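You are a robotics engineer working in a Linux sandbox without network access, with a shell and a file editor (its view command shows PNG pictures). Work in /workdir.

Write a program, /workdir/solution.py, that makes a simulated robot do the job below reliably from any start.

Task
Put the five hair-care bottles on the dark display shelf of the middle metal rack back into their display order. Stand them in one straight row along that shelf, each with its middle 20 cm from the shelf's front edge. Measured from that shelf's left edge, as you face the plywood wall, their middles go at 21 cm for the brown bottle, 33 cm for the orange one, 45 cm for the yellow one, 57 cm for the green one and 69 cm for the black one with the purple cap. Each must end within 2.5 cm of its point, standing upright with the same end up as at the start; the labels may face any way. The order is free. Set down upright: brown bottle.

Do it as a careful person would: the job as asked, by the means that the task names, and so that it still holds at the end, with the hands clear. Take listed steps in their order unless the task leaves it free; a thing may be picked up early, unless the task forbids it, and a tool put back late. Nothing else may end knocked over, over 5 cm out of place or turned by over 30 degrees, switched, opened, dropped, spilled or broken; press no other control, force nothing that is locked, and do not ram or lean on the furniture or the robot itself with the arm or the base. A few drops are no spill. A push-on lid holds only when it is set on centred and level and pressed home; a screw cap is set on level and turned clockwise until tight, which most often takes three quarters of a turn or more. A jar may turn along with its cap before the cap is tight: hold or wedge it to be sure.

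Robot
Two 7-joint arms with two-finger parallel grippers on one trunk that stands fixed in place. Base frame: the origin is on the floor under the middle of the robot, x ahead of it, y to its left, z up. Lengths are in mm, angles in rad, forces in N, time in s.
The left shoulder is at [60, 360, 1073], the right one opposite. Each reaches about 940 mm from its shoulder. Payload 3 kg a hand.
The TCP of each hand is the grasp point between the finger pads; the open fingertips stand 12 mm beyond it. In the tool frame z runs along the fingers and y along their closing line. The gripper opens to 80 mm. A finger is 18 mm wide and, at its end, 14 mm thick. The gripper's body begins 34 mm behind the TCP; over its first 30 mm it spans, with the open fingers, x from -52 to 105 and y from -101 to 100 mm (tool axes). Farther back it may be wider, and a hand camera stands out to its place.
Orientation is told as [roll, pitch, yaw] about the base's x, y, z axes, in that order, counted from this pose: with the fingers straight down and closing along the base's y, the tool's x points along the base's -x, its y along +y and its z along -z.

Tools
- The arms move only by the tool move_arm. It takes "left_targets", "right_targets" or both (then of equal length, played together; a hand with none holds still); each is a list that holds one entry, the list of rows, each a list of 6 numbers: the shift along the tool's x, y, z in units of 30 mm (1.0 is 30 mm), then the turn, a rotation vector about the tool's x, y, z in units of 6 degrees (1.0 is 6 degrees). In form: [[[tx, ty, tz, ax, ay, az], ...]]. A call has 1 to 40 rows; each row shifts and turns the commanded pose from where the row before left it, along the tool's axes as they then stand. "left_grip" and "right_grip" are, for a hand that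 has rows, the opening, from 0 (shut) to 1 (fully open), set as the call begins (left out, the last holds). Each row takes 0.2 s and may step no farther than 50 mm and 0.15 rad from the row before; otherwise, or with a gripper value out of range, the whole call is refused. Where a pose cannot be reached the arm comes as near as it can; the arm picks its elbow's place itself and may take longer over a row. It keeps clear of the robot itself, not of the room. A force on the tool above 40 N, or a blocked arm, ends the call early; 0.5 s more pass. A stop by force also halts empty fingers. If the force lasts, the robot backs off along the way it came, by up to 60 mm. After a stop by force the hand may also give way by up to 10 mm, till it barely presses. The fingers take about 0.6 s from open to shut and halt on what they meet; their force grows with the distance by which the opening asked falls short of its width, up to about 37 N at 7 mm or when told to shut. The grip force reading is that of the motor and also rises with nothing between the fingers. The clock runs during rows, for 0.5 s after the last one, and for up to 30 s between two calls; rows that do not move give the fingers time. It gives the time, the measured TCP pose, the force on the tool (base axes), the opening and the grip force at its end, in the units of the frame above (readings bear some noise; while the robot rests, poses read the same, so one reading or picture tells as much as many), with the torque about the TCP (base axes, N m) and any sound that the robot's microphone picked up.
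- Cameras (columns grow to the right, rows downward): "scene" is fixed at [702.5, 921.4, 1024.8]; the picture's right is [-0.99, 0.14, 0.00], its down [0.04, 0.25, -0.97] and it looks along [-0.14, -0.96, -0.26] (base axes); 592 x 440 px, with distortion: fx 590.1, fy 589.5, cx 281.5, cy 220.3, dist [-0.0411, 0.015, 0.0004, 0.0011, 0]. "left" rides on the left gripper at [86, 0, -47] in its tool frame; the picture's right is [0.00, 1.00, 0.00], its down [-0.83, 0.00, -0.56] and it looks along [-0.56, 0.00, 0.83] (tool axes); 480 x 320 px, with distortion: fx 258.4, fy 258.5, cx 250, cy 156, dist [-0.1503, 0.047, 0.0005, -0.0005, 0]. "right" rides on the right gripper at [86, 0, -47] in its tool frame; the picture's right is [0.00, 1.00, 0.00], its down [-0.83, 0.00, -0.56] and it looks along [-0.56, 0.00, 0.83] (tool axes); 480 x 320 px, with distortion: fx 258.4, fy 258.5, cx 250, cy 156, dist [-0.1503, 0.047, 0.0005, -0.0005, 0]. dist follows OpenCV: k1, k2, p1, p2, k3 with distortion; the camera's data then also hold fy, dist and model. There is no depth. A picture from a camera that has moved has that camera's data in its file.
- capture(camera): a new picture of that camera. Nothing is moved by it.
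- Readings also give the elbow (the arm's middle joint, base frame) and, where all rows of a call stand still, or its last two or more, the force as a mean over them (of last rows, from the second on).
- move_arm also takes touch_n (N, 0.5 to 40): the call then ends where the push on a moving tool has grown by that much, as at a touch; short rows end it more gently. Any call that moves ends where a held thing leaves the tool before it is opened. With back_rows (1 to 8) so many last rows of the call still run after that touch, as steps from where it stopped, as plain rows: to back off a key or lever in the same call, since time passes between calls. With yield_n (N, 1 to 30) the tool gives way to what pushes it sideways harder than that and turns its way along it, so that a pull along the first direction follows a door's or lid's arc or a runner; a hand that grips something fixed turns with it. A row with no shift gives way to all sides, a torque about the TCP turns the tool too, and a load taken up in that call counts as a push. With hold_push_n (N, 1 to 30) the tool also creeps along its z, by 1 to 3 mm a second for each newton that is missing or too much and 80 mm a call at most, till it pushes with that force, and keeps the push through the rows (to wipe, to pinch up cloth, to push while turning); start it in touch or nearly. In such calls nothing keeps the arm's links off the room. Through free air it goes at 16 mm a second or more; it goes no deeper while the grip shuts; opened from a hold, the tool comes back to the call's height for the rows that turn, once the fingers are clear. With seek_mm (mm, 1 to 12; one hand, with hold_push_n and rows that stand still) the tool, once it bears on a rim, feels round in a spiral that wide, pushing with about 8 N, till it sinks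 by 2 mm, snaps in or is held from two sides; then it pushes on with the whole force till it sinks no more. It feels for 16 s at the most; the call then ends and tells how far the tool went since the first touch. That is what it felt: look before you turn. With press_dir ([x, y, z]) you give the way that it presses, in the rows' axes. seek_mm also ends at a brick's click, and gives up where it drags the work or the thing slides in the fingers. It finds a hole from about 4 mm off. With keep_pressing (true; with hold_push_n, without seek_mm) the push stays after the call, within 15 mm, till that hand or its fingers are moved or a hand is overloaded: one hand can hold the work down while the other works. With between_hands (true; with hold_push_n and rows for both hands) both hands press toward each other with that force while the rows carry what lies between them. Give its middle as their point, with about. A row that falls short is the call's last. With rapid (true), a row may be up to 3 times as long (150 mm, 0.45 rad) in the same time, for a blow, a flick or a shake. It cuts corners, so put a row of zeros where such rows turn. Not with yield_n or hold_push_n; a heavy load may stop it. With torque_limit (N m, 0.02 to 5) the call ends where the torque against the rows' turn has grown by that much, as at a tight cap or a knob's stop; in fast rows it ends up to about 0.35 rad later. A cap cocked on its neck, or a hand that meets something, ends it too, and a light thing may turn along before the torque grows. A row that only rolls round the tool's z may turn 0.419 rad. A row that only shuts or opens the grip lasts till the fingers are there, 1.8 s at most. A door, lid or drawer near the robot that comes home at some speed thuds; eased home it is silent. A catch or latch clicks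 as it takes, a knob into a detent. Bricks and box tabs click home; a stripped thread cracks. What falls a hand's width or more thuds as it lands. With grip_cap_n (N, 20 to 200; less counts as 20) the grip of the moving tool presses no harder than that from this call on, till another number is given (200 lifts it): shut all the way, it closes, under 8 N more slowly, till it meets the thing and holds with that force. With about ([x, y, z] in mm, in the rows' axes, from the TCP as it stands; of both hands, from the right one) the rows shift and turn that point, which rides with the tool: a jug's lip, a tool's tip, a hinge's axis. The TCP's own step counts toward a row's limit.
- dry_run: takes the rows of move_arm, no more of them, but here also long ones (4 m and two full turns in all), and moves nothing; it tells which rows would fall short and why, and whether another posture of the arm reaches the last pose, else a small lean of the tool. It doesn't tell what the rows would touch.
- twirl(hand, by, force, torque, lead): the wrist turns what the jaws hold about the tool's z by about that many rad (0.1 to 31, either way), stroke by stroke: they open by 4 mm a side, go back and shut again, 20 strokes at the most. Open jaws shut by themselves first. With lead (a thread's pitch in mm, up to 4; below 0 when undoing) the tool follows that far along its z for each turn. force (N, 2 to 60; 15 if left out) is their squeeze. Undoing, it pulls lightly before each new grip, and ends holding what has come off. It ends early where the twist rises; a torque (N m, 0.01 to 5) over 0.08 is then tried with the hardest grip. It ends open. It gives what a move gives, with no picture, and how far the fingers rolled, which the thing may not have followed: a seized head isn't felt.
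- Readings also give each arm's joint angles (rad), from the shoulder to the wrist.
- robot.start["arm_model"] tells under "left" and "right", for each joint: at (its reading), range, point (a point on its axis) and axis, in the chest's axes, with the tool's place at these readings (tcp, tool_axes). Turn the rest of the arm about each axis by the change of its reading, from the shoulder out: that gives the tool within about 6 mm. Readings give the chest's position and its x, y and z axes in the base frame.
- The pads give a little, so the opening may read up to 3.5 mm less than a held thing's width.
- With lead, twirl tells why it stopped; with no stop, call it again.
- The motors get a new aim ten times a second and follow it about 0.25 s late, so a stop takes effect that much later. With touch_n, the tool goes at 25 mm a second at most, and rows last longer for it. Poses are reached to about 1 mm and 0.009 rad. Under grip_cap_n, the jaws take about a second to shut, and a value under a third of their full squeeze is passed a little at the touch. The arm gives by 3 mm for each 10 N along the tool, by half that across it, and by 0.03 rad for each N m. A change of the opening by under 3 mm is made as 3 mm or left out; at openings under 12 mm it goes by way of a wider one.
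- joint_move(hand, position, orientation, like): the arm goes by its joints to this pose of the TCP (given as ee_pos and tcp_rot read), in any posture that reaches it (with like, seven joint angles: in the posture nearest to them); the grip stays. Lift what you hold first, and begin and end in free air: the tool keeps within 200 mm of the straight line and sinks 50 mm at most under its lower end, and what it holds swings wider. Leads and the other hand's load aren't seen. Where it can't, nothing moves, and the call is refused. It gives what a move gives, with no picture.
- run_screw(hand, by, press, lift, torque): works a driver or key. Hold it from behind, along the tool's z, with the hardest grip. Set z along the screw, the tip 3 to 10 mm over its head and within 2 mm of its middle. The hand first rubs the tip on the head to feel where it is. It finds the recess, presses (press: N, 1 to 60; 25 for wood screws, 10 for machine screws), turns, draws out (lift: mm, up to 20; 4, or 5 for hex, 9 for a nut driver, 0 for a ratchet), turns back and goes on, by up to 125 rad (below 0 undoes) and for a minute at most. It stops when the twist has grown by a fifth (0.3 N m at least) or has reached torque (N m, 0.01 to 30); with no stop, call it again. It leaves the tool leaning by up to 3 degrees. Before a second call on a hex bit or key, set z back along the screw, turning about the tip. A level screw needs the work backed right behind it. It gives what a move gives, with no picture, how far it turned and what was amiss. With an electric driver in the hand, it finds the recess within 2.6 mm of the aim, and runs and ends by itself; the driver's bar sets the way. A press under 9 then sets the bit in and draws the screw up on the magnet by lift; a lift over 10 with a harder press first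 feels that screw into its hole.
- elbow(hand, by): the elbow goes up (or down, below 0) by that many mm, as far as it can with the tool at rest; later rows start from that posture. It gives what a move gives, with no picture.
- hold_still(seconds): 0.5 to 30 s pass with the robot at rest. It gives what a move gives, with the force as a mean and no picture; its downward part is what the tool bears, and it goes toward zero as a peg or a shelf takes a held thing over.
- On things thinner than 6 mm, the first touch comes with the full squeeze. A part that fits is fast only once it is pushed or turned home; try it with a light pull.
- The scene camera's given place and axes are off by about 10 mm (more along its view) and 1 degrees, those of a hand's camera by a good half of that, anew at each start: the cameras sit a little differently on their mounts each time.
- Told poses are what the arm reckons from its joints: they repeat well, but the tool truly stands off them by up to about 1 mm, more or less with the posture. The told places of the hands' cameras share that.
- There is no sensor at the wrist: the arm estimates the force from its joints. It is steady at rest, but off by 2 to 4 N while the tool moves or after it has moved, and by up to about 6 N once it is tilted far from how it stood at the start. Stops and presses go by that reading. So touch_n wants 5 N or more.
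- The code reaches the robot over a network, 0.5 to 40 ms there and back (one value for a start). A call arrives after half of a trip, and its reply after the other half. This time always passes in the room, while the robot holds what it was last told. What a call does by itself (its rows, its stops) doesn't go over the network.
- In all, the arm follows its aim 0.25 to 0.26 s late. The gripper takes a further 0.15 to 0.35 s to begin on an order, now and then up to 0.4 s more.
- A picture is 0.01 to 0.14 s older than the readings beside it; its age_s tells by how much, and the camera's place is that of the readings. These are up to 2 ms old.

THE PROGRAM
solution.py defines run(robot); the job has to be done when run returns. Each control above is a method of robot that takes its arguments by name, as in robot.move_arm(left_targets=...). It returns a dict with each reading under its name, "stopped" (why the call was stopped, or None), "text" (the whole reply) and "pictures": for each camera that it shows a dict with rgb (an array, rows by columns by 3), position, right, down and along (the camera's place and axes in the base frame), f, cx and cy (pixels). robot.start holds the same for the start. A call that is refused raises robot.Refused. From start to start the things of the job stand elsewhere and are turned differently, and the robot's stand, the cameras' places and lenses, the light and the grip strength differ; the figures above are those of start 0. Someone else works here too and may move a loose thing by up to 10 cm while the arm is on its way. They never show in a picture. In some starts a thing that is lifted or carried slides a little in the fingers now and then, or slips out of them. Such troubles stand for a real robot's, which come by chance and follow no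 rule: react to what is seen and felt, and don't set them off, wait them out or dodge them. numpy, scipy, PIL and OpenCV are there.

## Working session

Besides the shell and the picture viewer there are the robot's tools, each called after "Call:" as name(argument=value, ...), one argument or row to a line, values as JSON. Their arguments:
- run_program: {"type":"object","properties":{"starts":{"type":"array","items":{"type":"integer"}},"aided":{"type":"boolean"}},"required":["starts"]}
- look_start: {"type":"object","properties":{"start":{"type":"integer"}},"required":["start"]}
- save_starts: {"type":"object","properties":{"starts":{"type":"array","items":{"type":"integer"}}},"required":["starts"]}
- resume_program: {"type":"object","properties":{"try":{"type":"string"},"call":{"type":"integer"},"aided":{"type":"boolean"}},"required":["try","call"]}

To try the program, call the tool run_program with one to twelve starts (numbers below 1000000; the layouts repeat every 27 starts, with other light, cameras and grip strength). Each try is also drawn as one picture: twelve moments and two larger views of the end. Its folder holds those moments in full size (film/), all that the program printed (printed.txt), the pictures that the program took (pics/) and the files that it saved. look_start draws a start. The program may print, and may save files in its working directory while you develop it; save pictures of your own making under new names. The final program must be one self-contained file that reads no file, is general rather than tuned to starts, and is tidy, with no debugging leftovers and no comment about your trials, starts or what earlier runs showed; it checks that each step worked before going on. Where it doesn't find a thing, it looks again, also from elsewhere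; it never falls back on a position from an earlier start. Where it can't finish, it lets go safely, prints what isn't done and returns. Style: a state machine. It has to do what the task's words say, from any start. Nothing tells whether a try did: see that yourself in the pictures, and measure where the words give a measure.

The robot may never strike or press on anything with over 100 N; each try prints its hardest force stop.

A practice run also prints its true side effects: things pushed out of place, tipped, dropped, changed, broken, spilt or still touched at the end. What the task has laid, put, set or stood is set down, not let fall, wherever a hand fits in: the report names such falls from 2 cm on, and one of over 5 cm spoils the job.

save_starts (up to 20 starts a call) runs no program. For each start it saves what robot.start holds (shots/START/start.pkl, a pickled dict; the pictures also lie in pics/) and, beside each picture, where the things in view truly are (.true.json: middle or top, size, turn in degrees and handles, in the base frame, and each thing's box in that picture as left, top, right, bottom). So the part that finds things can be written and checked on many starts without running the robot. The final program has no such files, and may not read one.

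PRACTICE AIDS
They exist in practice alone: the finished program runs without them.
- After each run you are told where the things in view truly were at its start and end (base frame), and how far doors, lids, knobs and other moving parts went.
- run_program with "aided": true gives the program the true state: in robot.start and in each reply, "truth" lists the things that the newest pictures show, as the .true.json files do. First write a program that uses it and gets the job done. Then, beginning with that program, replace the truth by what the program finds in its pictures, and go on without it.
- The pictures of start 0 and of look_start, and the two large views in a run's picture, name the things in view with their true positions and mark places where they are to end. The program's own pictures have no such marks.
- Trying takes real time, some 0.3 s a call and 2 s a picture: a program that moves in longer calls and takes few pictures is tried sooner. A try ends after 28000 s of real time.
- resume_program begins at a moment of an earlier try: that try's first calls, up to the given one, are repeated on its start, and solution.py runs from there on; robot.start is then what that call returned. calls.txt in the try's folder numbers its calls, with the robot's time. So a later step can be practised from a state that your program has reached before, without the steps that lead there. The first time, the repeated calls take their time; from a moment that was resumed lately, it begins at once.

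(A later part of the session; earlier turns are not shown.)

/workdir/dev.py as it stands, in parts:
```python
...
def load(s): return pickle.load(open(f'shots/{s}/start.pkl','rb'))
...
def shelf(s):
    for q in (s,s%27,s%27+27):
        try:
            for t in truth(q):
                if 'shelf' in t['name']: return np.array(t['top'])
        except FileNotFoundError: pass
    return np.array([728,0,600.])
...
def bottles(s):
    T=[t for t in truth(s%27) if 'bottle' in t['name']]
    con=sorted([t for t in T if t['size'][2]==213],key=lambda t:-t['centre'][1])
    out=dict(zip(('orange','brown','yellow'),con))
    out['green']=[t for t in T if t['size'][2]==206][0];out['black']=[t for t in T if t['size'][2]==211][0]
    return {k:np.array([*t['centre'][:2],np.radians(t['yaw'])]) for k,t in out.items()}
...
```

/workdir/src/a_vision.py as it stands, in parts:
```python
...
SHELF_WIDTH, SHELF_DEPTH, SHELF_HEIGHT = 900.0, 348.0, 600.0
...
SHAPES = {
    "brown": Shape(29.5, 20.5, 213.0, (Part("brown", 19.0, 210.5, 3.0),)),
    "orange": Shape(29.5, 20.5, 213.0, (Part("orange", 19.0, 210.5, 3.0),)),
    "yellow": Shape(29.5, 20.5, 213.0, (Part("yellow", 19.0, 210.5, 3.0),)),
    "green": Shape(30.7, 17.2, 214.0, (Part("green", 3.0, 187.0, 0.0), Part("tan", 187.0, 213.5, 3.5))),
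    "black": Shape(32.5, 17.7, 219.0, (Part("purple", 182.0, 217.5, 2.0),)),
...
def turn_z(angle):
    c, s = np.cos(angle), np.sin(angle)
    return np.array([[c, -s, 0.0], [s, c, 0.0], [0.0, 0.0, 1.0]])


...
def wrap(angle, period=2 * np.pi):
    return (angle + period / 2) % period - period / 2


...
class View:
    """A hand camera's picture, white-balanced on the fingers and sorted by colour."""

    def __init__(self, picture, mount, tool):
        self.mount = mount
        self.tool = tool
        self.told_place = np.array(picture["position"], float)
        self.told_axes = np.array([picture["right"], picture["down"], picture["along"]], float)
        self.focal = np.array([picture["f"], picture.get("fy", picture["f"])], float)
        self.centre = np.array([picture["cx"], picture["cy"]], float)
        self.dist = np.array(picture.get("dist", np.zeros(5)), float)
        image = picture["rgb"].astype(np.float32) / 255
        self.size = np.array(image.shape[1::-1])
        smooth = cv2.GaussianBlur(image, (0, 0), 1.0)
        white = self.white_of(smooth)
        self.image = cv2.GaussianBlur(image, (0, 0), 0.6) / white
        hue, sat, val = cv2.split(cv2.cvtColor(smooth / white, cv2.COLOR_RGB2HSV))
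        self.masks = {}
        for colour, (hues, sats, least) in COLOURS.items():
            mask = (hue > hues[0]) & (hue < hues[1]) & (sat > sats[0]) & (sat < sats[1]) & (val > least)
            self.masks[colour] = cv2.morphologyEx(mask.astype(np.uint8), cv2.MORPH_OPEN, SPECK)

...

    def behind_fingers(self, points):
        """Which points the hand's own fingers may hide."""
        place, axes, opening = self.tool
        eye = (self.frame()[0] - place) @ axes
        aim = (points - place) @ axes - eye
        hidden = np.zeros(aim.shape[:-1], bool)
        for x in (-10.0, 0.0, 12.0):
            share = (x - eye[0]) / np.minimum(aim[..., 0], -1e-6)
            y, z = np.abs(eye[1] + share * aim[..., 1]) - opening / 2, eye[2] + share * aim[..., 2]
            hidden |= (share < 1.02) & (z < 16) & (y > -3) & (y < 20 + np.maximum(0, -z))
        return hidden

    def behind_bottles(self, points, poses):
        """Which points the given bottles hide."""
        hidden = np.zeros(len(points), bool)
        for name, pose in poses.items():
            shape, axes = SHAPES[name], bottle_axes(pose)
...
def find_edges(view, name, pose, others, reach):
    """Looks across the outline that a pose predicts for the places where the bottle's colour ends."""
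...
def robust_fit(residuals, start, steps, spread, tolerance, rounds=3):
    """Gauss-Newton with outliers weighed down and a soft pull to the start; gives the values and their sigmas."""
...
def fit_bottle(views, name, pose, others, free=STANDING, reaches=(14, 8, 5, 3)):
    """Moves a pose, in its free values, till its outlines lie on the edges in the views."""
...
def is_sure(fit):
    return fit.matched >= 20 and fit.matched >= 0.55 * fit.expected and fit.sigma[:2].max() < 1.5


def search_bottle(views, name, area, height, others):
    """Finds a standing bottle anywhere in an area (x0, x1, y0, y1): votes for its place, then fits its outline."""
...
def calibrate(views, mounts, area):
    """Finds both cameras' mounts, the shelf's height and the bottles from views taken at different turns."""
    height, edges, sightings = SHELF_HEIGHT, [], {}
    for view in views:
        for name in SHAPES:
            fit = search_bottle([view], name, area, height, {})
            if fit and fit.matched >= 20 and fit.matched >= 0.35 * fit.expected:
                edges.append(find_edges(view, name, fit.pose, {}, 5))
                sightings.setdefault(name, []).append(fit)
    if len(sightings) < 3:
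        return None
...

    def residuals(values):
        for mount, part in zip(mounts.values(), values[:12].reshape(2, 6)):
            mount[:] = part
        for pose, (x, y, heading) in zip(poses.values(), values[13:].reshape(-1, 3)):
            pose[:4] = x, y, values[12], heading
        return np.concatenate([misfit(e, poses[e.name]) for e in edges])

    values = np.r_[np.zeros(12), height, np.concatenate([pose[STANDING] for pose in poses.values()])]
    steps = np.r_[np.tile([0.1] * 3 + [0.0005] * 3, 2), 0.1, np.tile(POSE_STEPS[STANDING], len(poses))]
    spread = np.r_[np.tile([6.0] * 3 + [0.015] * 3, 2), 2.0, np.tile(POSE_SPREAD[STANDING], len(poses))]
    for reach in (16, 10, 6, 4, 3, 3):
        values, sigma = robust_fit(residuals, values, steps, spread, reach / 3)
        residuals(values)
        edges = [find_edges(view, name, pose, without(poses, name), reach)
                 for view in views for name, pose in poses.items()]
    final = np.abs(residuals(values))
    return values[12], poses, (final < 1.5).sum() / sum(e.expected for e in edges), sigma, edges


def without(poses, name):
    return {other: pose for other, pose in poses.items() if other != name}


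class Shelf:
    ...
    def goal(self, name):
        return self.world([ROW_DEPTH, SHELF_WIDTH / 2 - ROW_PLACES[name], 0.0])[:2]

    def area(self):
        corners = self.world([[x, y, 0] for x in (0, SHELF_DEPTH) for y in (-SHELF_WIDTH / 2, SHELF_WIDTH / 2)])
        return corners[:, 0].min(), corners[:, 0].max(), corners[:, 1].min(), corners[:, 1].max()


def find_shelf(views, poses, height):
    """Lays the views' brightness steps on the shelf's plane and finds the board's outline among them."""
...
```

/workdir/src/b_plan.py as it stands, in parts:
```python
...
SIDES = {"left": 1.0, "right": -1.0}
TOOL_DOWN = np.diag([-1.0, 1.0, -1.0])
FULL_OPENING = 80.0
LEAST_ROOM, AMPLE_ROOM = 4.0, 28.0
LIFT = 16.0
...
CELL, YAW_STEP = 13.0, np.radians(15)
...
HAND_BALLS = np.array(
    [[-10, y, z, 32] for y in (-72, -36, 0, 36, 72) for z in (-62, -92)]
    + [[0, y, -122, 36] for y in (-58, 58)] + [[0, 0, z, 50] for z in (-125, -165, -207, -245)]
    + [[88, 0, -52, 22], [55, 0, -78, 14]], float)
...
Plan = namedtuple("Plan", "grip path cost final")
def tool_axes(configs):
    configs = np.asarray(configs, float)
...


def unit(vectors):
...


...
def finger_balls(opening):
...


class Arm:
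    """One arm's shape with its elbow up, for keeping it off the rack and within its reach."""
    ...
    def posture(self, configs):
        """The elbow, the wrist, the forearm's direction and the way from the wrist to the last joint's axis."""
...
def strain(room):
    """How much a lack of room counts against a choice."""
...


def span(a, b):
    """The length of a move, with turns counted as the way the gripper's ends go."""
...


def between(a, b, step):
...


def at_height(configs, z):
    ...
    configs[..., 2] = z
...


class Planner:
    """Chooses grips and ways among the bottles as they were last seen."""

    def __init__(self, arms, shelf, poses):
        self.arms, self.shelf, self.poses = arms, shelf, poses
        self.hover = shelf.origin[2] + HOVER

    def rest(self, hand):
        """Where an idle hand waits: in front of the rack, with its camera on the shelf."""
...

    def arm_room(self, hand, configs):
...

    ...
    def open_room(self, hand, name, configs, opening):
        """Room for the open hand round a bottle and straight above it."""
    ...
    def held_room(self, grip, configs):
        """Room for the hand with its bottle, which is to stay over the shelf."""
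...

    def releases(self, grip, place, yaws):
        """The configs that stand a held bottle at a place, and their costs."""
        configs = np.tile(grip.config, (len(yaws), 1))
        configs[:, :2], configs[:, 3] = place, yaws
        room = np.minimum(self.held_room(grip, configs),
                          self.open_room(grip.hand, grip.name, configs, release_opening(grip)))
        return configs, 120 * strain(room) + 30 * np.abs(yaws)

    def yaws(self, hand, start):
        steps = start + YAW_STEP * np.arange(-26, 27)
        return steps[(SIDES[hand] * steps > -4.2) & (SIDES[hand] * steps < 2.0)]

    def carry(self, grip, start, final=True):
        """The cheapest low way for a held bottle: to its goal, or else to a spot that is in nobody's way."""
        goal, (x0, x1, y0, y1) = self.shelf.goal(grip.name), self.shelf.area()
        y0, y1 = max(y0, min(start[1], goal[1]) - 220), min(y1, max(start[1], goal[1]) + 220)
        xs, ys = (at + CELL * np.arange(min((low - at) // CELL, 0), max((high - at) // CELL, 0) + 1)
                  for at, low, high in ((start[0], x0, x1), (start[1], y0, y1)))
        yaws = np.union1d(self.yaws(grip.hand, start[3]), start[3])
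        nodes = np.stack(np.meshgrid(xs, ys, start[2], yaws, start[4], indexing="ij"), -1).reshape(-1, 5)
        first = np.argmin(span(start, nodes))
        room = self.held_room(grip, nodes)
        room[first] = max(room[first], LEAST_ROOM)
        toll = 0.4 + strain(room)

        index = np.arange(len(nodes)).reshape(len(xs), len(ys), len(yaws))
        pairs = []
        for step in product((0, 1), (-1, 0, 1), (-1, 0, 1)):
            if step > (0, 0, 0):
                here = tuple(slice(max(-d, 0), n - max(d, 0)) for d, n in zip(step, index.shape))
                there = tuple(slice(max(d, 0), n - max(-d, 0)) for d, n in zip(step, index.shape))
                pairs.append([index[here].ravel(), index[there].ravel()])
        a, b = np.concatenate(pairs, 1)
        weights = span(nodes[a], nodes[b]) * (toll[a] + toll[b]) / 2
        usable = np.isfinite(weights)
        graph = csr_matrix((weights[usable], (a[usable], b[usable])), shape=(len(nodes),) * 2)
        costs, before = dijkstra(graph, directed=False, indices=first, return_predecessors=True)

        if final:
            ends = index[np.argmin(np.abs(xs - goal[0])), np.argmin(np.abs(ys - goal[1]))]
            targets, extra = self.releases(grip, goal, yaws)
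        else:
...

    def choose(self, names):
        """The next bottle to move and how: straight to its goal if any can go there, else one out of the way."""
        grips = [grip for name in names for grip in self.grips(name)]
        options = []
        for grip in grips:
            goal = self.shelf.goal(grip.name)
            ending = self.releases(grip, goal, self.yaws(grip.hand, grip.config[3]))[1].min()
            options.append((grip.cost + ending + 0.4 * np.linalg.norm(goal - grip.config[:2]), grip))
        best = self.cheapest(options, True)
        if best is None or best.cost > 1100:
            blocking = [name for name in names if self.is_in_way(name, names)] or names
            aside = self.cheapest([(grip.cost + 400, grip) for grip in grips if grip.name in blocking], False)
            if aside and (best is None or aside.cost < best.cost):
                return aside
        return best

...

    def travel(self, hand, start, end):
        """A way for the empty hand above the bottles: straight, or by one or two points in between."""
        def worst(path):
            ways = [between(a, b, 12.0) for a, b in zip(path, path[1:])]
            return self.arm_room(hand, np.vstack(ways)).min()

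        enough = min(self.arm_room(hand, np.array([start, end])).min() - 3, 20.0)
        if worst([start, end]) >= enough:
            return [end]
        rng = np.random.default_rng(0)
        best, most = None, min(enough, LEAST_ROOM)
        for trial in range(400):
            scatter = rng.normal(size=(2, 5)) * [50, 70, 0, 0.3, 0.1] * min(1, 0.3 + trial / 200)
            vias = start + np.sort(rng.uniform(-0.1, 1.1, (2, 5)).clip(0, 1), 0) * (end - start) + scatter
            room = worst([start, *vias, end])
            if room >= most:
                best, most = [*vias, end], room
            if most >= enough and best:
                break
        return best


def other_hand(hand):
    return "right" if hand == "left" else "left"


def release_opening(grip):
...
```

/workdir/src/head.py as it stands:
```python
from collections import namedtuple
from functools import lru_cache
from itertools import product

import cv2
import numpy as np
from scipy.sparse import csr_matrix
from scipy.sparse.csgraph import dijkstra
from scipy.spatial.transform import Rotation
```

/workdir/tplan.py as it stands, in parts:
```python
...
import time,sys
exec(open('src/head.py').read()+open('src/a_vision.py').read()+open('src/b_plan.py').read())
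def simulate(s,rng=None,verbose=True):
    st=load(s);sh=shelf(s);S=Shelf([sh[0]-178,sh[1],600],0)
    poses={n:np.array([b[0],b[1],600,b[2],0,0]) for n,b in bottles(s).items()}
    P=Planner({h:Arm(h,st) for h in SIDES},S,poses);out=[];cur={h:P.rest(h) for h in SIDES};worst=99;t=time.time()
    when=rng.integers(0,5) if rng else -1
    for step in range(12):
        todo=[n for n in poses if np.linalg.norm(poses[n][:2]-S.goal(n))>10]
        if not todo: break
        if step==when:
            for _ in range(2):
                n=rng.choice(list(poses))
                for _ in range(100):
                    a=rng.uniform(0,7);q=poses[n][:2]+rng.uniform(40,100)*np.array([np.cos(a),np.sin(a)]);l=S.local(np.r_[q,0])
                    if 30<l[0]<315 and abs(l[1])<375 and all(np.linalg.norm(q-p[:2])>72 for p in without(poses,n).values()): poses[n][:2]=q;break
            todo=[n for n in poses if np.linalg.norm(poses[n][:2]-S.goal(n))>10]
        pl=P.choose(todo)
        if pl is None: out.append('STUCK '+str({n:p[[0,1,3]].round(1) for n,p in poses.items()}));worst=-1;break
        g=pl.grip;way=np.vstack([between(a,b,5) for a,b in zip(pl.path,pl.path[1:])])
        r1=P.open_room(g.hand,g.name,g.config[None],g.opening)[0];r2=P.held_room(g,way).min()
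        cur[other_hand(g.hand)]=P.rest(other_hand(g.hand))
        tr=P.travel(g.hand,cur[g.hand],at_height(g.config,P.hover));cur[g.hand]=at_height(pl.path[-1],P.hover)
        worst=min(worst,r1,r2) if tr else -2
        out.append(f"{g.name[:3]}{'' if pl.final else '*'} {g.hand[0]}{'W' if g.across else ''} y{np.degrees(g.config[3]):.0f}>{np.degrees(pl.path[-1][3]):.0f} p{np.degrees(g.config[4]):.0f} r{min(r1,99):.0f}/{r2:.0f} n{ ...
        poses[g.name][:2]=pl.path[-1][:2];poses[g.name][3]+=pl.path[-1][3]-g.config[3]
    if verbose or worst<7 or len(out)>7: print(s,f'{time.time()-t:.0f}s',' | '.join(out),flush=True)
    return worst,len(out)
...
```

View /workdir/runs/006_start0/film.png

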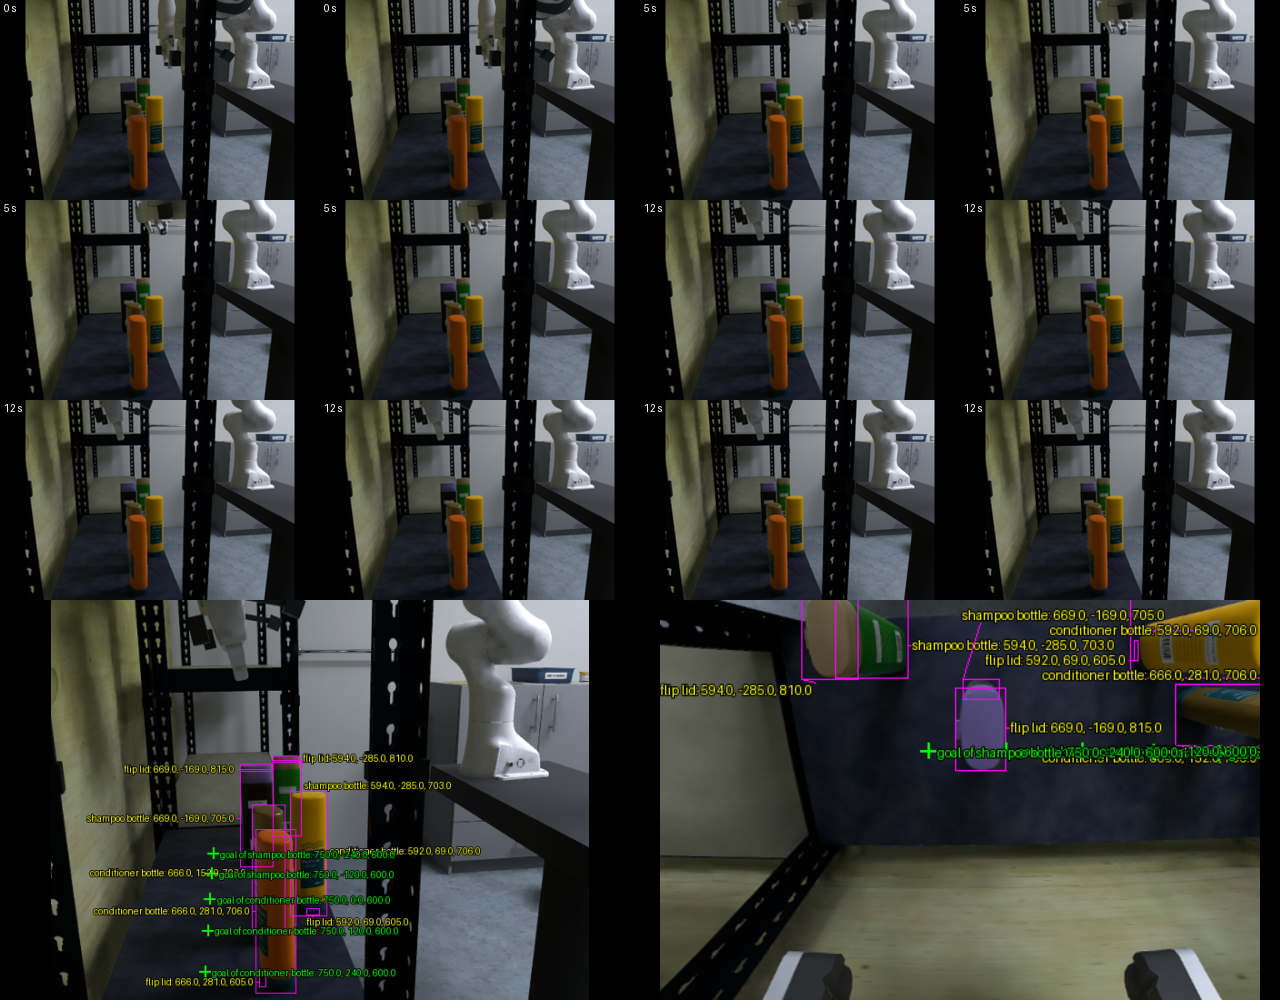

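```bash
cd /workdir; ls runs runs/006_start0 runs/006_start0/film; cat runs/006_start0/calls.txt | head -30; python - <<'E'
import pickle
st,log=pickle.load(open('runs/006_start0/log.pkl','rb'))
print(st.keys()); print(log[0][2]['text']); print(log[0][1].keys(), log[0][1]['text']); print({k:v for k,v in log[0][1]['pictures']['left'].items() if k!='rgb'})
print(st['arm_model']['left'])
E
```

```text
runs:
002_start1
004_start19
005_start0
006_start0
006_start10
006_start12
006_start15
006_start16
006_start19
006_start2
006_start23
006_start24
006_start6
006_start8
006_start9

runs/006_start0:
calls.txt
film
film.png
log.pkl
pics
printed.txt
solution.py

runs/006_start0/film:
00_0s.png
01_0s.png
02_5s.png
03_5s.png
04_5s.png
05_5s.png
06_12s.png
07_12s.png
08_12s.png
09_12s.png
10_12s.png
11_12s.png
1 1.4 s move_arm
2 2.9 s move_arm
3 2.9 s capture
4 2.9 s capture
5 5.0 s move_arm
6 5.0 s capture
7 5.0 s capture
8 7.3 s move_arm
9 7.3 s capture
10 7.4 s capture
11 9.5 s move_arm
12 9.5 s capture
13 9.5 s capture
14 11.6 s move_arm
15 11.6 s capture
16 11.6 s capture
dict_keys(['stopped', 'text', 'clock', 'left_ee_pos', 'left_tcp_rot', 'left_ft_force', 'left_torque', 'left_opening', 'left_grip_force', 'left_joint angles', 'left_elbow', 'right_ee_pos', 'right_tcp_rot', 'right_ft_force', 'right_torque', 'right_opening', 'right_grip_force', 'right_joint angles', 'right_elbow', 'chest position', 'chest axes', 'pictures', 'arm_model'])
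clock: 2.9
left_ee_pos: [519.4, 169.9, 1030.3]
left_tcp_rot: [0.0, 0.143, -0.004]
left_ft_force: [-3.3, 2.9, -0.3]
left_torque: [-0.24, -0.32, -0.04]
left_opening: 80.0
left_grip_force: 0.2
left_joint angles: [0.194, -0.033, 0.18, 2.192, 0.063, 1.117, 0.339]
left_elbow: [126.8, 332.0, 1390.9]
right_ee_pos: [520.0, -168.8, 1030.4]
right_tcp_rot: [-0.002, 0.136, 0.0]
right_ft_force: [-0.5, -0.3, -0.1]
right_torque: [0.12, -0.07, 0.08]
right_opening: 80.0
right_grip_force: 0.0
right_joint angles: [0.922, -0.038, -0.539, 2.192, 0.033, 1.11, 0.367]
right_elbow: [129.0, -338.9, 1390.9]
left joints allow a turn about the tool's z of: [3.84, -1.571]
right joints allow a turn about the tool's z of: [1.571, -4.014]
chest position: [0.0, -0.2, 1072.9]
chest axes: [[1.0, 0.0, 0.0001], [0.0, 1.0, 0.0001], [-0.0001, -0.0001, 1.0]]
dict_keys(['stopped', 'text', 'taken', 'pictures']) taken
{'position': array([ 441.7,  171.2, 1088.5]), 'right': array([0.0029, 1.    , 0.0018]), 'down': array([ 0.8989, -0.0034,  0.438 ]), 'along': array([ 4.380e-01,  4.000e-04, -8.989e-01]), 'f': 258.4, 'cx': 250.0, 'cy': 156.0, 'fy': 258.5, 'dist': array([-0.1503,  0.047 ,  0.0005, -0.0005,  0.    ]), 'model': 'radial', 'age_s': 0.109}
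{'at': [0.08552, 0.06946, 0.06266, 2.48552, -0.0075, 0.58538, 0.15464], 'range': [[-2.86234, 2.86234], [-1.72788, 1.72788], [-2.86234, 2.86234], [0.10472, 3.03687], [-2.86234, 2.86234], [-0.57596, 3.12414], [-3.64774, 2.07694]], 'point': [[60.0, 360.0, 0.0], [60.0, 360.0, 0.0], [81.8, 358.1, 315.2], [163.2, 346.0, 309.5], [441.3, 303.3, 35.4], [441.3, 303.3, 35.4], [528.4, 289.7, -71.5]], 'axis': [[0.0, 0.0, -1.0], [0.0853, 0.9964, 0.0], [-0.0691, 0.0059, -0.9976], [0.1475, 0.9891, -0.0044], [-0.547, 0.0852, 0.8328], [0.1536, 0.9881, -0.0002], [-0.0013, 0.0004, 1.0]], 'slides': [False, False, False, False, False, False, False], 'tcp': [528.5, 289.7, -171.5], 'tool_axes': [[-1.0, -0.0004, -0.0013], [-0.0004, 1.0, -0.0004], [0.0013, -0.0004, -1.0]]}
```

```bash
cd /workdir; cp -r src src_v0; python - <<'E'
import re
s=open('src/b_plan.py').read()
a=s.index('    def yaws(self, hand, start):')
b=s.index('    def choose(self, names):')
new='''    def carry(self, grip, start, final=True):
        """The cheapest low way for a held bottle: to its goal, or else to a spot that is in nobody's way."""
        goal, (x0, x1, y0, y1) = self.shelf.goal(grip.name), self.shelf.area()
        y0, y1 = max(y0, min(start[1], goal[1]) - 220), min(y1, max(start[1], goal[1]) + 220)
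        yaws = yaws_from(grip.hand, start[3])
        lattice = Lattice([ticks(x0, x1, CELL, start[0], goal[0]), ticks(y0, y1, CELL, start[1], goal[1]),
                           start[2], yaws, start[4]], start, lambda configs: self.held_room(grip, configs))
        spots = lattice.nodes[:, :2]
        if final:
            ends = np.flatnonzero((spots == goal).all(1))
            extra = 0.0
        else:
            goals = np.array([self.shelf.goal(name) for name in without(SHAPES, grip.name)])
            out_of_way = np.linalg.norm(spots[:, None] - goals, axis=2).min(1) > 105
            ends = np.flatnonzero(out_of_way & (np.linalg.norm(spots - start[:2], axis=1) > 60))
            extra = 400 + 1.5 * np.linalg.norm(spots[ends] - goal, axis=1)
        costs = lattice.costs[ends] + extra + self.release_costs(grip, spots[ends], lattice.nodes[ends, 3])
        if not np.isfinite(costs).any():
            return None
        return Plan(grip, lattice.way_to(ends[np.argmin(costs)]), grip.cost + costs.min(), final)

'''
s=s[:a]+new+s[b:]
a=s.index('    def releases(self, grip, place, yaws):');b=s.index('    def carry(')
s=s[:a]+'''    def release_costs(self, grip, places, yaws):
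        """What it costs to stand a held bottle at these places, with the hand at these yaws."""
        configs = np.tile(grip.config, (len(yaws), 1))
        configs[:, :2], configs[:, 3] = places, yaws
        room = np.minimum(self.held_room(grip, configs),
                          self.open_room(grip.hand, grip.name, configs, release_opening(grip)))
        return 120 * strain(room) + 30 * np.abs(yaws)

'''+s[b:]
s=s.replace("ending = self.releases(grip, goal, self.yaws(grip.hand, grip.config[3]))[1].min()","ending = self.release_costs(grip, goal, yaws_from(grip.hand, grip.config[3])).min()")
a=s.index('    def travel(self, hand, start, end):');b=s.index('def other_hand')
s=s[:a]+'''    def travel(self, hand, start, end):
        """A way for the empty hand above the bottles."""
        def room(configs):
            return self.arm_room(hand, configs)

        if room(between(start, end, 12.0)).min() >= min(room(np.array([start, end])).min() - 2, 20.0):
            return np.array([start, end])
        low = np.minimum(start, end) - [130, 130, 0, 0.7, 0]
        high = np.maximum(start, end) + [130, 130, 0, 0.7, 0]
        axes = [ticks(*limits) for limits in zip(low, high, (30, 30, 200, 0.25, 0.25), start, end)]
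        lattice = Lattice(axes, start, room)
        last = np.argmin(span(end, lattice.nodes))
        return lattice.way_to(last) if np.isfinite(lattice.costs[last]) else None


'''+s[b:]
s=s.replace('''class Planner:''','''def ticks(low, high, step, *through):
    """Evenly spread values that also hold the given ones."""
    even = np.arange(low, high, step)
    return np.union1d(even[np.abs(even[:, None] - through).min(1) > 0.3 * step], through)


def yaws_from(hand, yaw):
    steps = yaw + YAW_STEP * np.arange(-26, 27)
    return np.union1d(steps[(SIDES[hand] * steps > -4.2) & (SIDES[hand] * steps < 2.0)], yaw)


class Lattice:
    """A lattice of configs with the cheapest way to each from a start: short, and with room to spare."""

    def __init__(self, axes, start, room_of):
        self.room_of = room_of
        grid = np.stack(np.meshgrid(*axes, indexing="ij"), -1)
        self.nodes = grid.reshape(-1, 5)
        self.first = np.argmin(span(start, self.nodes))
        room = room_of(self.nodes)
        room[self.first] = max(room[self.first], LEAST_ROOM)
        toll = 0.4 + strain(room)
        index = np.arange(len(self.nodes)).reshape(grid.shape[:-1])
        pairs = []
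        for step in product((-1, 0, 1), repeat=5):
            if step > (0,) * 5 and np.count_nonzero(step) <= 2:
                here = tuple(slice(max(-d, 0), n - max(d, 0)) for d, n in zip(step, index.shape))
                there = tuple(slice(max(d, 0), n - max(-d, 0)) for d, n in zip(step, index.shape))
                pairs.append([index[here].ravel(), index[there].ravel()])
        a, b = np.concatenate(pairs, 1)
        usable = np.isfinite(toll[a] + toll[b])
        a, b = a[usable], b[usable]
        weights = span(self.nodes[a], self.nodes[b]) * (toll[a] + toll[b]) / 2
        graph = csr_matrix((weights, (a, b)), shape=(len(self.nodes),) * 2)
        self.costs, self.before = dijkstra(graph, directed=False, indices=self.first, return_predecessors=True)

    def way_to(self, last):
        """The way to a node, with its needless corners cut."""
        def cost(a, b):
            room = np.maximum(self.room_of(between(a, b, 6.0)), 1.0)
            return span(a, b) * np.mean(0.4 + np.maximum(AMPLE_ROOM - room, 0) / room)

        chain = [last]
        while chain[-1] != self.first:
            chain.append(self.before[chain[-1]])
        path = self.nodes[chain[::-1]]
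        so_far = np.r_[0, np.cumsum([cost(a, b) for a, b in zip(path, path[1:])])]
        kept = [0]
        while kept[-1] < len(path) - 1:
            i = kept[-1]
            kept.append(next(j for j in range(len(path) - 1, i, -1)
                             if cost(path[i], path[j]) <= 1.05 * (so_far[j] - so_far[i]) + 1))
        return path[kept]


class Planner:''')
open('src/b_plan.py','w').write(s)
t=open('tplan.py').read()
t=t.replace("worst=min(worst,r1,r2) if tr else -2","r3=P.arm_room(g.hand,np.vstack([between(a,b,5) for a,b in zip(tr,tr[1:])])).min() if tr is not None else -2;worst=min(worst,r1,r2,r3)")
t=t.replace("{'' if tr and len(tr)==1 else ' VIA' if tr else ' NOTRAVEL'}","{' NOTRAVEL' if tr is None else '' if len(tr)==2 else f' V{len(tr)}:{r3:.0f}'}")
t=t.replace("cur[other_hand(g.hand)]=P.rest(other_hand(g.hand))","o=other_hand(g.hand);back=P.travel(o,cur[o],P.rest(o));cur[o]=P.rest(o)\n        if back is None: out.append('NOBACK');worst=-3")
open('tplan.py','w').write(t)
E
time python tplan.py
```

```text
0 3s bla r y0>0 r55/59 n2 | yel l y12>-3 r44/23 n2 | bro l y-77>-2 r42/28 n2 | ora l y-78>-3 r22/27 n4 | gre r y0>0 r15/15 n3 V5:15
1 3s bro l y-44>-14 r28/28 n2 | yel l y-66>-6 r51/28 n2 | bla r y0>0 r17/20 n3 | gre r y0>0 r27/20 n2 | ora lW y-40>5 p10 r26/25 n5 V3:16
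2 4s gre r y0>0 r24/43 n2 V3:23 | bla r y0>0 r25/18 n2 | yel r y-24>-9 r40/16 n2 | ora l y-85>-10 r25/25 n2 V4:16 | bro l y-103>2 r47/18 n2
3 3s yel r y-18>-3 r28/30 n2 | gre r y0>0 r40/49 n2 | bla r y0>0 r32/15 n2 | ora l y59>-1 r50/51 n2 V3:22 | bro l y38>8 r34/30 n2
4 4s ora l y-38>-8 r52/54 n2 V3:24 | gre r y0>0 r32/23 n3 V3:26 | bla r y0>0 r50/24 n3 | bro l y46>1 r33/30 n2 | yel r y76>1 r68/29 n2
5 4s yel l y-2>-2 r26/29 n2 | ora l y86>11 r39/32 n2 | bro l y-29>1 r44/23 n3 | gre r y0>0 r17/20 n2 | bla r y0>0 r45/24 n2
6 3s bro l y-4>-4 r45/49 n2 | ora l y-30>0 r22/23 n3 | yel l y-28>2 r18/20 n2 | bla r y0>0 r10/24 n3 | gre r y0>0 r26/30 n2
7 4s bla r y0>0 r29/44 n2 | gre r y0>0 r27/20 n2 | ora l y68>8 r65/63 n2 V3:25 | yel r y-55>-10 r35/20 n2 | bro l y-23>-8 r41/20 n2
8 4s bro l y-82>-7 r42/40 n2 | ora l y-1>-1 r50/23 n3 | bla r y0>15 r18/20 n3 V3:30 | yel l y-82>-7 p-10 r62/39 n2 | gre r y0>-15 p-10 r18/19 n4 V3:21
9 4s bro l y-32>-2 r48/24 n2 | bla r y0>0 r15/26 n4 | gre r y0>0 r38/28 n2 | yel r y-7>-22 p-28 r38/36 n2 | ora lW y30>45 p-20 r11/14 n3 V3:21
10 4s bla r y0>0 r23/38 n2 | gre r y0>0 r26/24 n2 | ora l y-9>-9 r20/18 n2 V4:20 | yel r y84>9 r18/30 n2 | bro l y62>2 r38/21 n3
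11 3s bro l y24>9 r28/24 n2 | bla r y0>0 r15/26 n2 | gre r y0>0 r49/27 n2 | yel l y-48>-18 p-20 r16/18 n3 | ora l y108>3 r10/10 n3
12 3s ora l y-42>-12 r30/50 n2 | yel l y-83>-8 r42/29 n2 | bro l y-77>-2 r36/21 n2 | gre rW y-90>0 r20/18 n4 | bla r y0>0 r35/22 n2
13 3s gre r y0>0 r32/36 n2 V3:28 | bla r y0>0 r47/37 n2 | yel r y56>11 r30/30 n2 | bro l y74>-1 r32/32 n2 | ora l y87>12 r23/18 n2
14 3s gre r y0>15 r58/62 n2 V3:23 | bro l y64>4 r31/35 n2 | ora l y89>-1 r26/22 n3 | yel rW y-75>-0 r19/19 n3 | bla r y0>0 r55/27 n3
15 4s bla r y0>0 r65/32 n2 | gre r y0>0 r26/26 n4 | yel l y-46>-1 r31/42 n2 | bro l y-91>-1 r44/48 n2 | ora lW y97>7 r24/23 n4
16 4s yel l y-38>-8 r28/69 n2 | bla r y0>0 r21/18 n2 | ora l y53>8 r25/23 n2 | bro l y3>3 r39/24 n3 | gre r y0>0 r15/15 n4 V4:15
17 4s gre r y0>0 r54/60 n2 V3:32 | ora l y-23>-8 r29/31 n2 V3:29 | bro l y10>10 r38/36 n2 | bla r y0>0 r36/20 n2 | yel l y-40>-10 r49/29 n2
18 4s bla r y0>0 r24/33 n2 | gre r y0>0 r32/26 n2 | yel r y85>10 r49/15 n2 | bro l y-35>-20 r42/24 n2 | ora lW y-21>-6 r20/20 n5
19 4s bla r y0>0 r66/35 n2 V3:20 | ora l y-41>-11 r65/64 n2 | yel l y-47>-2 r20/21 n2 | bro l y-46>-1 r39/21 n3 | gre rW y90>120 p28 r15/16 n3 V5:15
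20 4s bla r y0>0 r39/38 n2 | ora l y8>8 r28/16 n3 | yel l y-57>3 r24/27 n2 | bro l y-41>-11 r19/26 n3 | gre r y0>15 p10 r13/13 n4 V4:13
21 3s bla r y0>0 r30/42 n2 | yel l y17>2 r59/24 n2 | ora l y-80>-5 r49/30 n2 | bro lW y-3>-3 r49/25 n4 | gre rW y-90>0 r27/20 n2
22 4s ora l y17>2 r30/31 n2 V4:26 | bro l y45>0 r28/17 n2 | bla r y0>0 r23/21 n2 | yel r y47>2 r70/30 n2 | gre r y0>0 r22/14 n2
23 3s bla r y0>0 r29/38 n2 | gre r y0>0 r33/27 n2 | yel r y46>1 r49/30 n2 | bro l y-50>-5 r41/45 n2 | ora lW y90>0 r15/15 n2 V3:15
24 4s bla r y0>0 r41/28 n2 | bro l y-42>3 r35/23 n3 | ora l y-86>-11 r32/36 n2 | yel r y80>5 r41/14 n2 | gre r y0>15 p10 r15/16 n3
25 4s gre r y0>0 r39/46 n2 | ora l y-19>-4 r60/55 n2 V3:28 | bla r y0>0 r42/17 n2 | bro l y-82>-7 r33/28 n2 | yel r y15>-0 r45/30 n2
26 4s gre r y0>15 p-10 r47/38 n2 V3:31 | bla r y0>0 r24/20 n2 | yel l y0>0 p-10 r31/31 n2 | ora l y85>10 r18/20 n2 | bro l y-29>1 r18/22 n3
real	1m38.318s
user	1m34.773s
sys	0m3.407s
```

```bash
cd /workdir; python - <<'E'
s=open('src/a_vision.py').read()
s=s.replace('''    def __init__(self, picture, mount, tool):
        self.mount = mount
        self.tool = tool
''','''    def __init__(self, picture, mount, tool, other_hand_balls):
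        self.mount, self.tool, self.other_hand_balls = mount, tool, other_hand_balls
''')
s=s.replace('''    def behind_fingers(self, points):
        """Which points the hand's own fingers may hide."""
''','''    def behind_hands(self, points):
        """Which points the hand's own fingers or the other hand may hide."""
''')
s=s.replace('''            hidden |= (share < 1.02) & (z < 16) & (y > -3) & (y < 20 + np.maximum(0, -z))
        return hidden
''','''            hidden |= (share < 1.02) & (z < 16) & (y > -3) & (y < 20 + np.maximum(0, -z))
        for ball in self.other_hand_balls:
            centre = (ball[:3] - place) @ axes - eye
            share = np.clip(aim @ centre / (aim * aim).sum(-1), 0, 1)
            hidden |= np.linalg.norm(share[..., None] * aim - centre, axis=-1) < ball[3] + 3
        return hidden
''')
s=s.replace('behind_fingers','behind_hands')
a=s.index('    height, edges, sightings = SHELF_HEIGHT');b=s.index('    def residuals(values):\n        for mount')
s=s[:a]+'''    poses, edges = {}, []
    for name in SHAPES:
        sightings = [(view, search_bottle([view], name, area, SHELF_HEIGHT, {})) for view in views]
        sightings = [(view, fit) for view, fit in sightings if fit and fit.matched >= max(20, 0.35 * fit.expected)]
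        if not sightings:
            continue
        heading = np.angle(sum(np.exp(2j * fit.pose[3]) / fit.sigma[3] ** 2 for _, fit in sightings)) / 2
        poses[name] = np.r_[np.median([fit.pose[:3] for _, fit in sightings], 0), heading, 0, 0]
        for view, fit in sightings:
            found = find_edges(view, name, fit.pose, {}, 5)
            edges.append(found._replace(points=found.points @ turn_z(fit.pose[3] - heading).T))
    if len(poses) < 3:
        return None

'''+s[b:]
s=s.replace("values = np.r_[np.zeros(12), height, ","values = np.r_[np.zeros(12), SHELF_HEIGHT, ")
s=s.replace("values, sigma = robust_fit(residuals, values, steps, spread, reach / 3)","values, _ = robust_fit(residuals, values, steps, spread, reach / 3)")
s=s.replace('''    final = np.abs(residuals(values))
    return values[12], poses, (final < 1.5).sum() / sum(e.expected for e in edges), sigma, edges
''','''    if (np.abs(residuals(values)) < 1.5).sum() < 0.55 * sum(e.expected for e in edges):
        return None
    return values[12], poses
''')
open('src/a_vision.py','w').write(s)
E
cat > src/c_job.py <<'E'


# ---------------------------------------------------------------------- moving

FAST, GENTLE = 30.0, 11.0
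MOST_ROWS = 40


class Hands:
    """Moves the hands through configs, takes their pictures and keeps the newest readings."""

    def __init__(self, robot):
        self.robot, self.now = robot, robot.start
        self.arms = {hand: Arm(hand, robot.start) for hand in SIDES}
        self.mounts = {hand: np.zeros(6) for hand in SIDES}

    def reading(self, hand, key):
        return np.array(self.now[f"{hand}_{key}"], float)

    def tool(self, hand):
        axes = Rotation.from_euler("xyz", self.reading(hand, "tcp_rot")).as_matrix() @ TOOL_DOWN
        return self.reading(hand, "ee_pos"), axes, float(self.reading(hand, "opening"))

    def config(self, hand):
        place, (_, pitch, yaw) = self.reading(hand, "ee_pos"), self.reading(hand, "tcp_rot")
        line = place - self.arms[hand].shoulder
        rough = np.arctan2(line[1], line[0]) + SIDES[hand] * self.reading(hand, "joint angles")[6]
        return np.r_[place, rough + wrap(yaw - rough), pitch]

    def view(self, hand):
        place, axes, opening = self.tool(other_hand(hand))
        balls = np.vstack([HAND_BALLS, finger_balls(opening)])
        balls[:, :3] = place + balls[:, :3] @ axes.T
        return View(self.robot.capture(camera=hand)["pictures"][hand], self.mounts[hand], self.tool(hand), balls)

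    def stops(self, hand, way, pace):
        """A way cut into steps of one row each, which start and end softly."""
        way = np.vstack([self.config(hand), way])
        lengths = np.linalg.norm(np.diff(way, axis=0) * [1, 1, 1, 0, 0], axis=1)
        turns = np.linalg.norm(np.diff(way[:, 3:], axis=0), axis=1)
        rows = np.r_[0, np.cumsum(np.maximum(lengths / pace, turns / min(0.13, 0.009 * pace)) + 1e-6)]
        speeds = np.r_[0.5, np.ones(max(int(np.ceil(rows[-1])) - 1, 0)), 0.5]
        at = np.cumsum(speeds) / speeds.sum() * rows[-1]
        return np.stack([np.interp(at, rows, column) for column in way.T], 1)

    def rows(self, hand, stops):
        place, axes, _ = self.tool(hand)
        rows = []
        for stop, turned in zip(stops, tool_axes(stops)):
            turning = Rotation.from_matrix(axes.T @ turned).as_rotvec()
            rows.append(np.r_[(stop[:3] - place) @ axes / 30, turning / np.radians(6)].tolist())
            place, axes = stop[:3], turned
        return rows

    def move(self, ways, pace=FAST, **options):
        """Takes each named hand along its way; tells why they were stopped, if they were."""
        stops = {hand: self.stops(hand, way, pace) for hand, way in ways.items()}
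        count = max(len(steps) for steps in stops.values()) + 1
        for part in np.array_split(np.arange(count), int(np.ceil(count / MOST_ROWS))):
            targets = {f"{hand}_targets": [self.rows(hand, steps[np.minimum(part, len(steps) - 1)])]
                       for hand, steps in stops.items()}
            self.now = self.robot.move_arm(**targets, **options)
            if self.now["stopped"]:
                break
        return self.now["stopped"]

    def set_opening(self, hand, opening):
        self.now = self.robot.move_arm(**{f"{hand}_targets": [[[0.0] * 6]], f"{hand}_grip": opening / FULL_OPENING})

    def raise_elbow(self, hand):
        self.now = self.robot.elbow(hand=hand, by=100)


# --------------------------------------------------------------------- the job

SURVEY = [(520, 170, 1030, 0, 8), (540, 170, 1030, 45, 15), (490, 170, 950, 0, -12), (560, 180, 1010, -45, 8),
          (700, 170, 1020, 0, 12)]
PLACED = 9.0


class Job:
    def __init__(self, robot):
        self.hands = Hands(robot)
        self.poses, self.shelf, self.planner, self.plan = {}, None, None, None

    def run(self):
        state = self.survey
        for _ in range(150):
            LOG('state', state.__name__)
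            state = state()
            if not state:
                break

    def survey(self):
        hands = self.hands
        hands.move({hand: at_height(hands.config(hand), 960) for hand in SIDES})
        views = []
        for x, y, z, yaw, pitch in SURVEY:
            hands.move({hand: [x, side * y, z, side * np.radians(yaw), np.radians(pitch)] for hand, side in SIDES.items()})
            views += [hands.view(hand) for hand in SIDES]
        for hand in SIDES:
            LOG('swivel before', hand, SWIVEL(hands, hand))
            hands.raise_elbow(hand)
            LOG('swivel after', hand, SWIVEL(hands, hand), hands.now['stopped'], hands.reading(hand, 'joint angles'))
        height, self.poses = calibrate(views, hands.mounts, (430, 1000, -520, 560))
        self.shelf = find_shelf(views, self.poses, height)
        self.planner = Planner(hands.arms, self.shelf, self.poses)
        hands.move({hand: self.planner.travel(hand, hands.config(hand), self.planner.rest(hand)) for hand in SIDES})
        KEEP('calib', (hands.mounts, self.shelf.origin, self.shelf.axes, dict(self.poses)))
        self.look()
        return self.choose

    def look(self, held=None):
        views = [self.hands.view(hand) for hand in SIDES]
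        KEEP('look', (held, {n: p.copy() for n, p in self.poses.items()}))
        moved = []
        for name in without(SHAPES, held):
            others = without(self.poses, name)
            fit = fit_bottle(views, name, self.poses[name], others)
            if not is_sure(fit):
                found = search_bottle(views, name, self.shelf.area(), self.shelf.origin[2], others)
                LOG('  unsure', name, fit.matched, fit.expected, fit.sigma[[0, 1, 3]], found and (found.matched, found.expected, found.pose))
                if not found or not is_sure(found):
                    continue
                fit = found
            shift = np.linalg.norm(fit.pose[:2] - self.poses[name][:2])
            if shift > 3:
                LOG('  shift', name, shift, fit.matched, fit.expected, fit.pose)
            if shift > 8 or abs(wrap(fit.pose[3] - self.poses[name][3], np.pi)) > 0.25:
                moved.append(name)
            self.poses[name] = fit.pose
        return moved

    def choose(self):
        todo = [name for name, pose in self.poses.items() if np.linalg.norm(pose[:2] - self.shelf.goal(name)) > PLACED]
        if not todo:
            return self.finish
        self.plan = self.planner.choose(todo)
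        LOG('plan', self.plan)
        return self.approach if self.plan else self.finish

    def go(self, hand, end):
        start = self.hands.config(hand)
        if span(start, end) > 5:
            self.hands.move({hand: self.planner.travel(hand, start, end)})

    def approach(self):
        grip = self.plan.grip
        self.go(other_hand(grip.hand), self.planner.rest(other_hand(grip.hand)))
        self.go(grip.hand, at_height(grip.config, self.planner.hover))
        self.hands.set_opening(grip.hand, grip.opening)
        return self.choose if self.look() else self.descend

    def aim(self):
        grip = self.plan.grip
        pose, config = self.poses[grip.name], grip.config.copy()
        config[:2] = pose[:2]
        config[3] += wrap(pose[3] - config[3], np.pi / 2)
        return config

    def descend(self):
        grip = self.plan.grip
        top = self.shelf.origin[2] + SHAPES[grip.name].height
        self.hands.move({grip.hand: at_height(self.aim(), top + 22)})
        if self.look() or self.hands.move({grip.hand: self.aim()}, GENTLE, touch_n=8) or self.look():
            self.hands.move({grip.hand: at_height(self.hands.config(grip.hand), self.planner.hover)})
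            return self.choose
        return self.grasp

    def grasp(self):
        grip = self.plan.grip
        self.hands.set_opening(grip.hand, 0.0)
        self.look(grip.name)
        self.hands.move({grip.hand: self.hands.config(grip.hand) + [0, 0, LIFT, 0, 0]}, 6.0)
        self.look(grip.name)
        return self.carry

    def carry(self):
        grip = self.plan.grip
        stops = self.hands.stops(grip.hand, self.plan.path[1:], 70.0)
        way = np.vstack([between(a, b, 5.0) for a, b in zip(self.plan.path, self.plan.path[1:])])
        for part in np.array_split(way[1:], int(np.ceil(len(way) / 16))):
            stopped = self.hands.move({grip.hand: part}, GENTLE)
            self.poses[grip.name][:2] = self.hands.config(grip.hand)[:2]
            self.look(grip.name)
            if stopped or self.hands.reading(grip.hand, 'opening') < grip.width - 8:
                self.hands.robot.hold_still(seconds=1)
                self.look(grip.name)
                return self.release
        return self.set_down

    def set_down(self):
        grip = self.plan.grip
        self.hands.move({grip.hand: at_height(self.plan.path[-1], grip.config[2] - 4)}, 3.0, touch_n=7)
        self.look(grip.name)
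        return self.release

    def release(self):
        grip = self.plan.grip
        self.hands.set_opening(grip.hand, release_opening(grip))
        config = self.hands.config(grip.hand)
        self.poses[grip.name] = np.r_[config[:2], self.shelf.origin[2], config[3] + grip.across * np.pi / 2, 0, 0]
        self.hands.move({grip.hand: at_height(config, self.planner.hover)}, 15.0)
        self.look()
        return self.choose

    def finish(self):
        for hand in SIDES:
            self.go(hand, self.planner.rest(hand))
        self.look()
        LOG({name: (pose[:2] - self.shelf.goal(name)).round(1) for name, pose in self.poses.items()})


def run(robot):
    Job(robot).run()
E
cat > src/z_dev.py <<'E'


# ---- development only
import pickle, time, traceback
np.set_printoptions(precision=2, suppress=True, linewidth=200)
RECORD = []
def LOG(*a): print(*a)
def KEEP(kind, data): RECORD.append((kind, data))
def SWIVEL(hands, hand):
    a = hands.arms[hand]; E = hands.reading(hand, 'elbow'); W = a.posture(hands.config(hand)[None])[1][0]; S = a.shoulder
    d = unit(W - S); side = unit(np.cross([0, 0, 1], d)); up = np.cross(d, side)
    return round(float(np.degrees(np.arctan2((E - S) @ side, (E - S) @ up))), 1)
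class Spy:
    def __init__(self, robot): self.r, self.start, self.Refused, self.n, self.seen = robot, robot.start, robot.Refused, 0, {}
    def __getattr__(self, name):
        def call(**k):
            out = getattr(self.r, name)(**k); self.n += 1
            keep = dict(out)
            if 'pictures' in keep: keep['pictures'] = {c: {**p, 'rgb': cv2.imencode('.png', p['rgb'])[1]} for c, p in out['pictures'].items()}
            RECORD.append((name, (self.n, k, keep)))
            if name != 'capture' and 'clock' in out:
                hs = [h for h in SIDES if h + '_targets' in k or k.get('hand') == h] or list(SIDES)
                print(f"   #{self.n} {out['clock']}s {name}", {a: b for a, b in k.items() if 'targets' not in a} or '', *[f"{h[0]} {np.array(out[h+'_ee_pos'])} {np.array(out[h+'_tcp_rot'])} F{np.array(out[h+'_ft_force'])} T{np.array(out[h+'_torque'])} o{out[h+'_opening']} g{out[h+'_grip_force']}" for h in hs], ('STOP ' + str(out['stopped'])) if out['stopped'] else '', *[l for l in out['text'].split('\n') if 'sound' in l.lower() or 'heard' in l.lower()])
            if name == 'capture':
                for t in out.get('truth') or []:
                    if 'bottle' in t['name']:
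                        c = np.array(t['centre']); key = min(self.seen, key=lambda q: np.linalg.norm(self.seen[q][0] - c), default=None)
                        d = np.linalg.norm(self.seen[key][0] - c) if key is not None else 999
                        if d > 0.9 or abs(t.get('tilt', 0) - self.seen[key][1]) > 0.5:
                            print('      truth', t['name'][:4], c, 'yaw', t.get('yaw'), 'tilt', t.get('tilt'), t.get('foot_top_z'))
                            self.seen[len(self.seen)] = (c, t.get('tilt', 0))
            return out
        return call
_run = run
def run(robot):
    try:
        _run(Spy(robot))
    except Exception:
        traceback.print_exc(); print(traceback.format_exc())
    pickle.dump(({k: v for k, v in robot.start.items() if k != 'pictures'}, RECORD), open('log.pkl', 'wb'))
E
cat > build.sh <<'E'
cd /workdir; cat src/head.py src/a_vision.py src/b_plan.py src/c_job.py src/z_dev.py > solution.py; python -c "import solution"
E
sh build.sh
```

```text
(no output)
```

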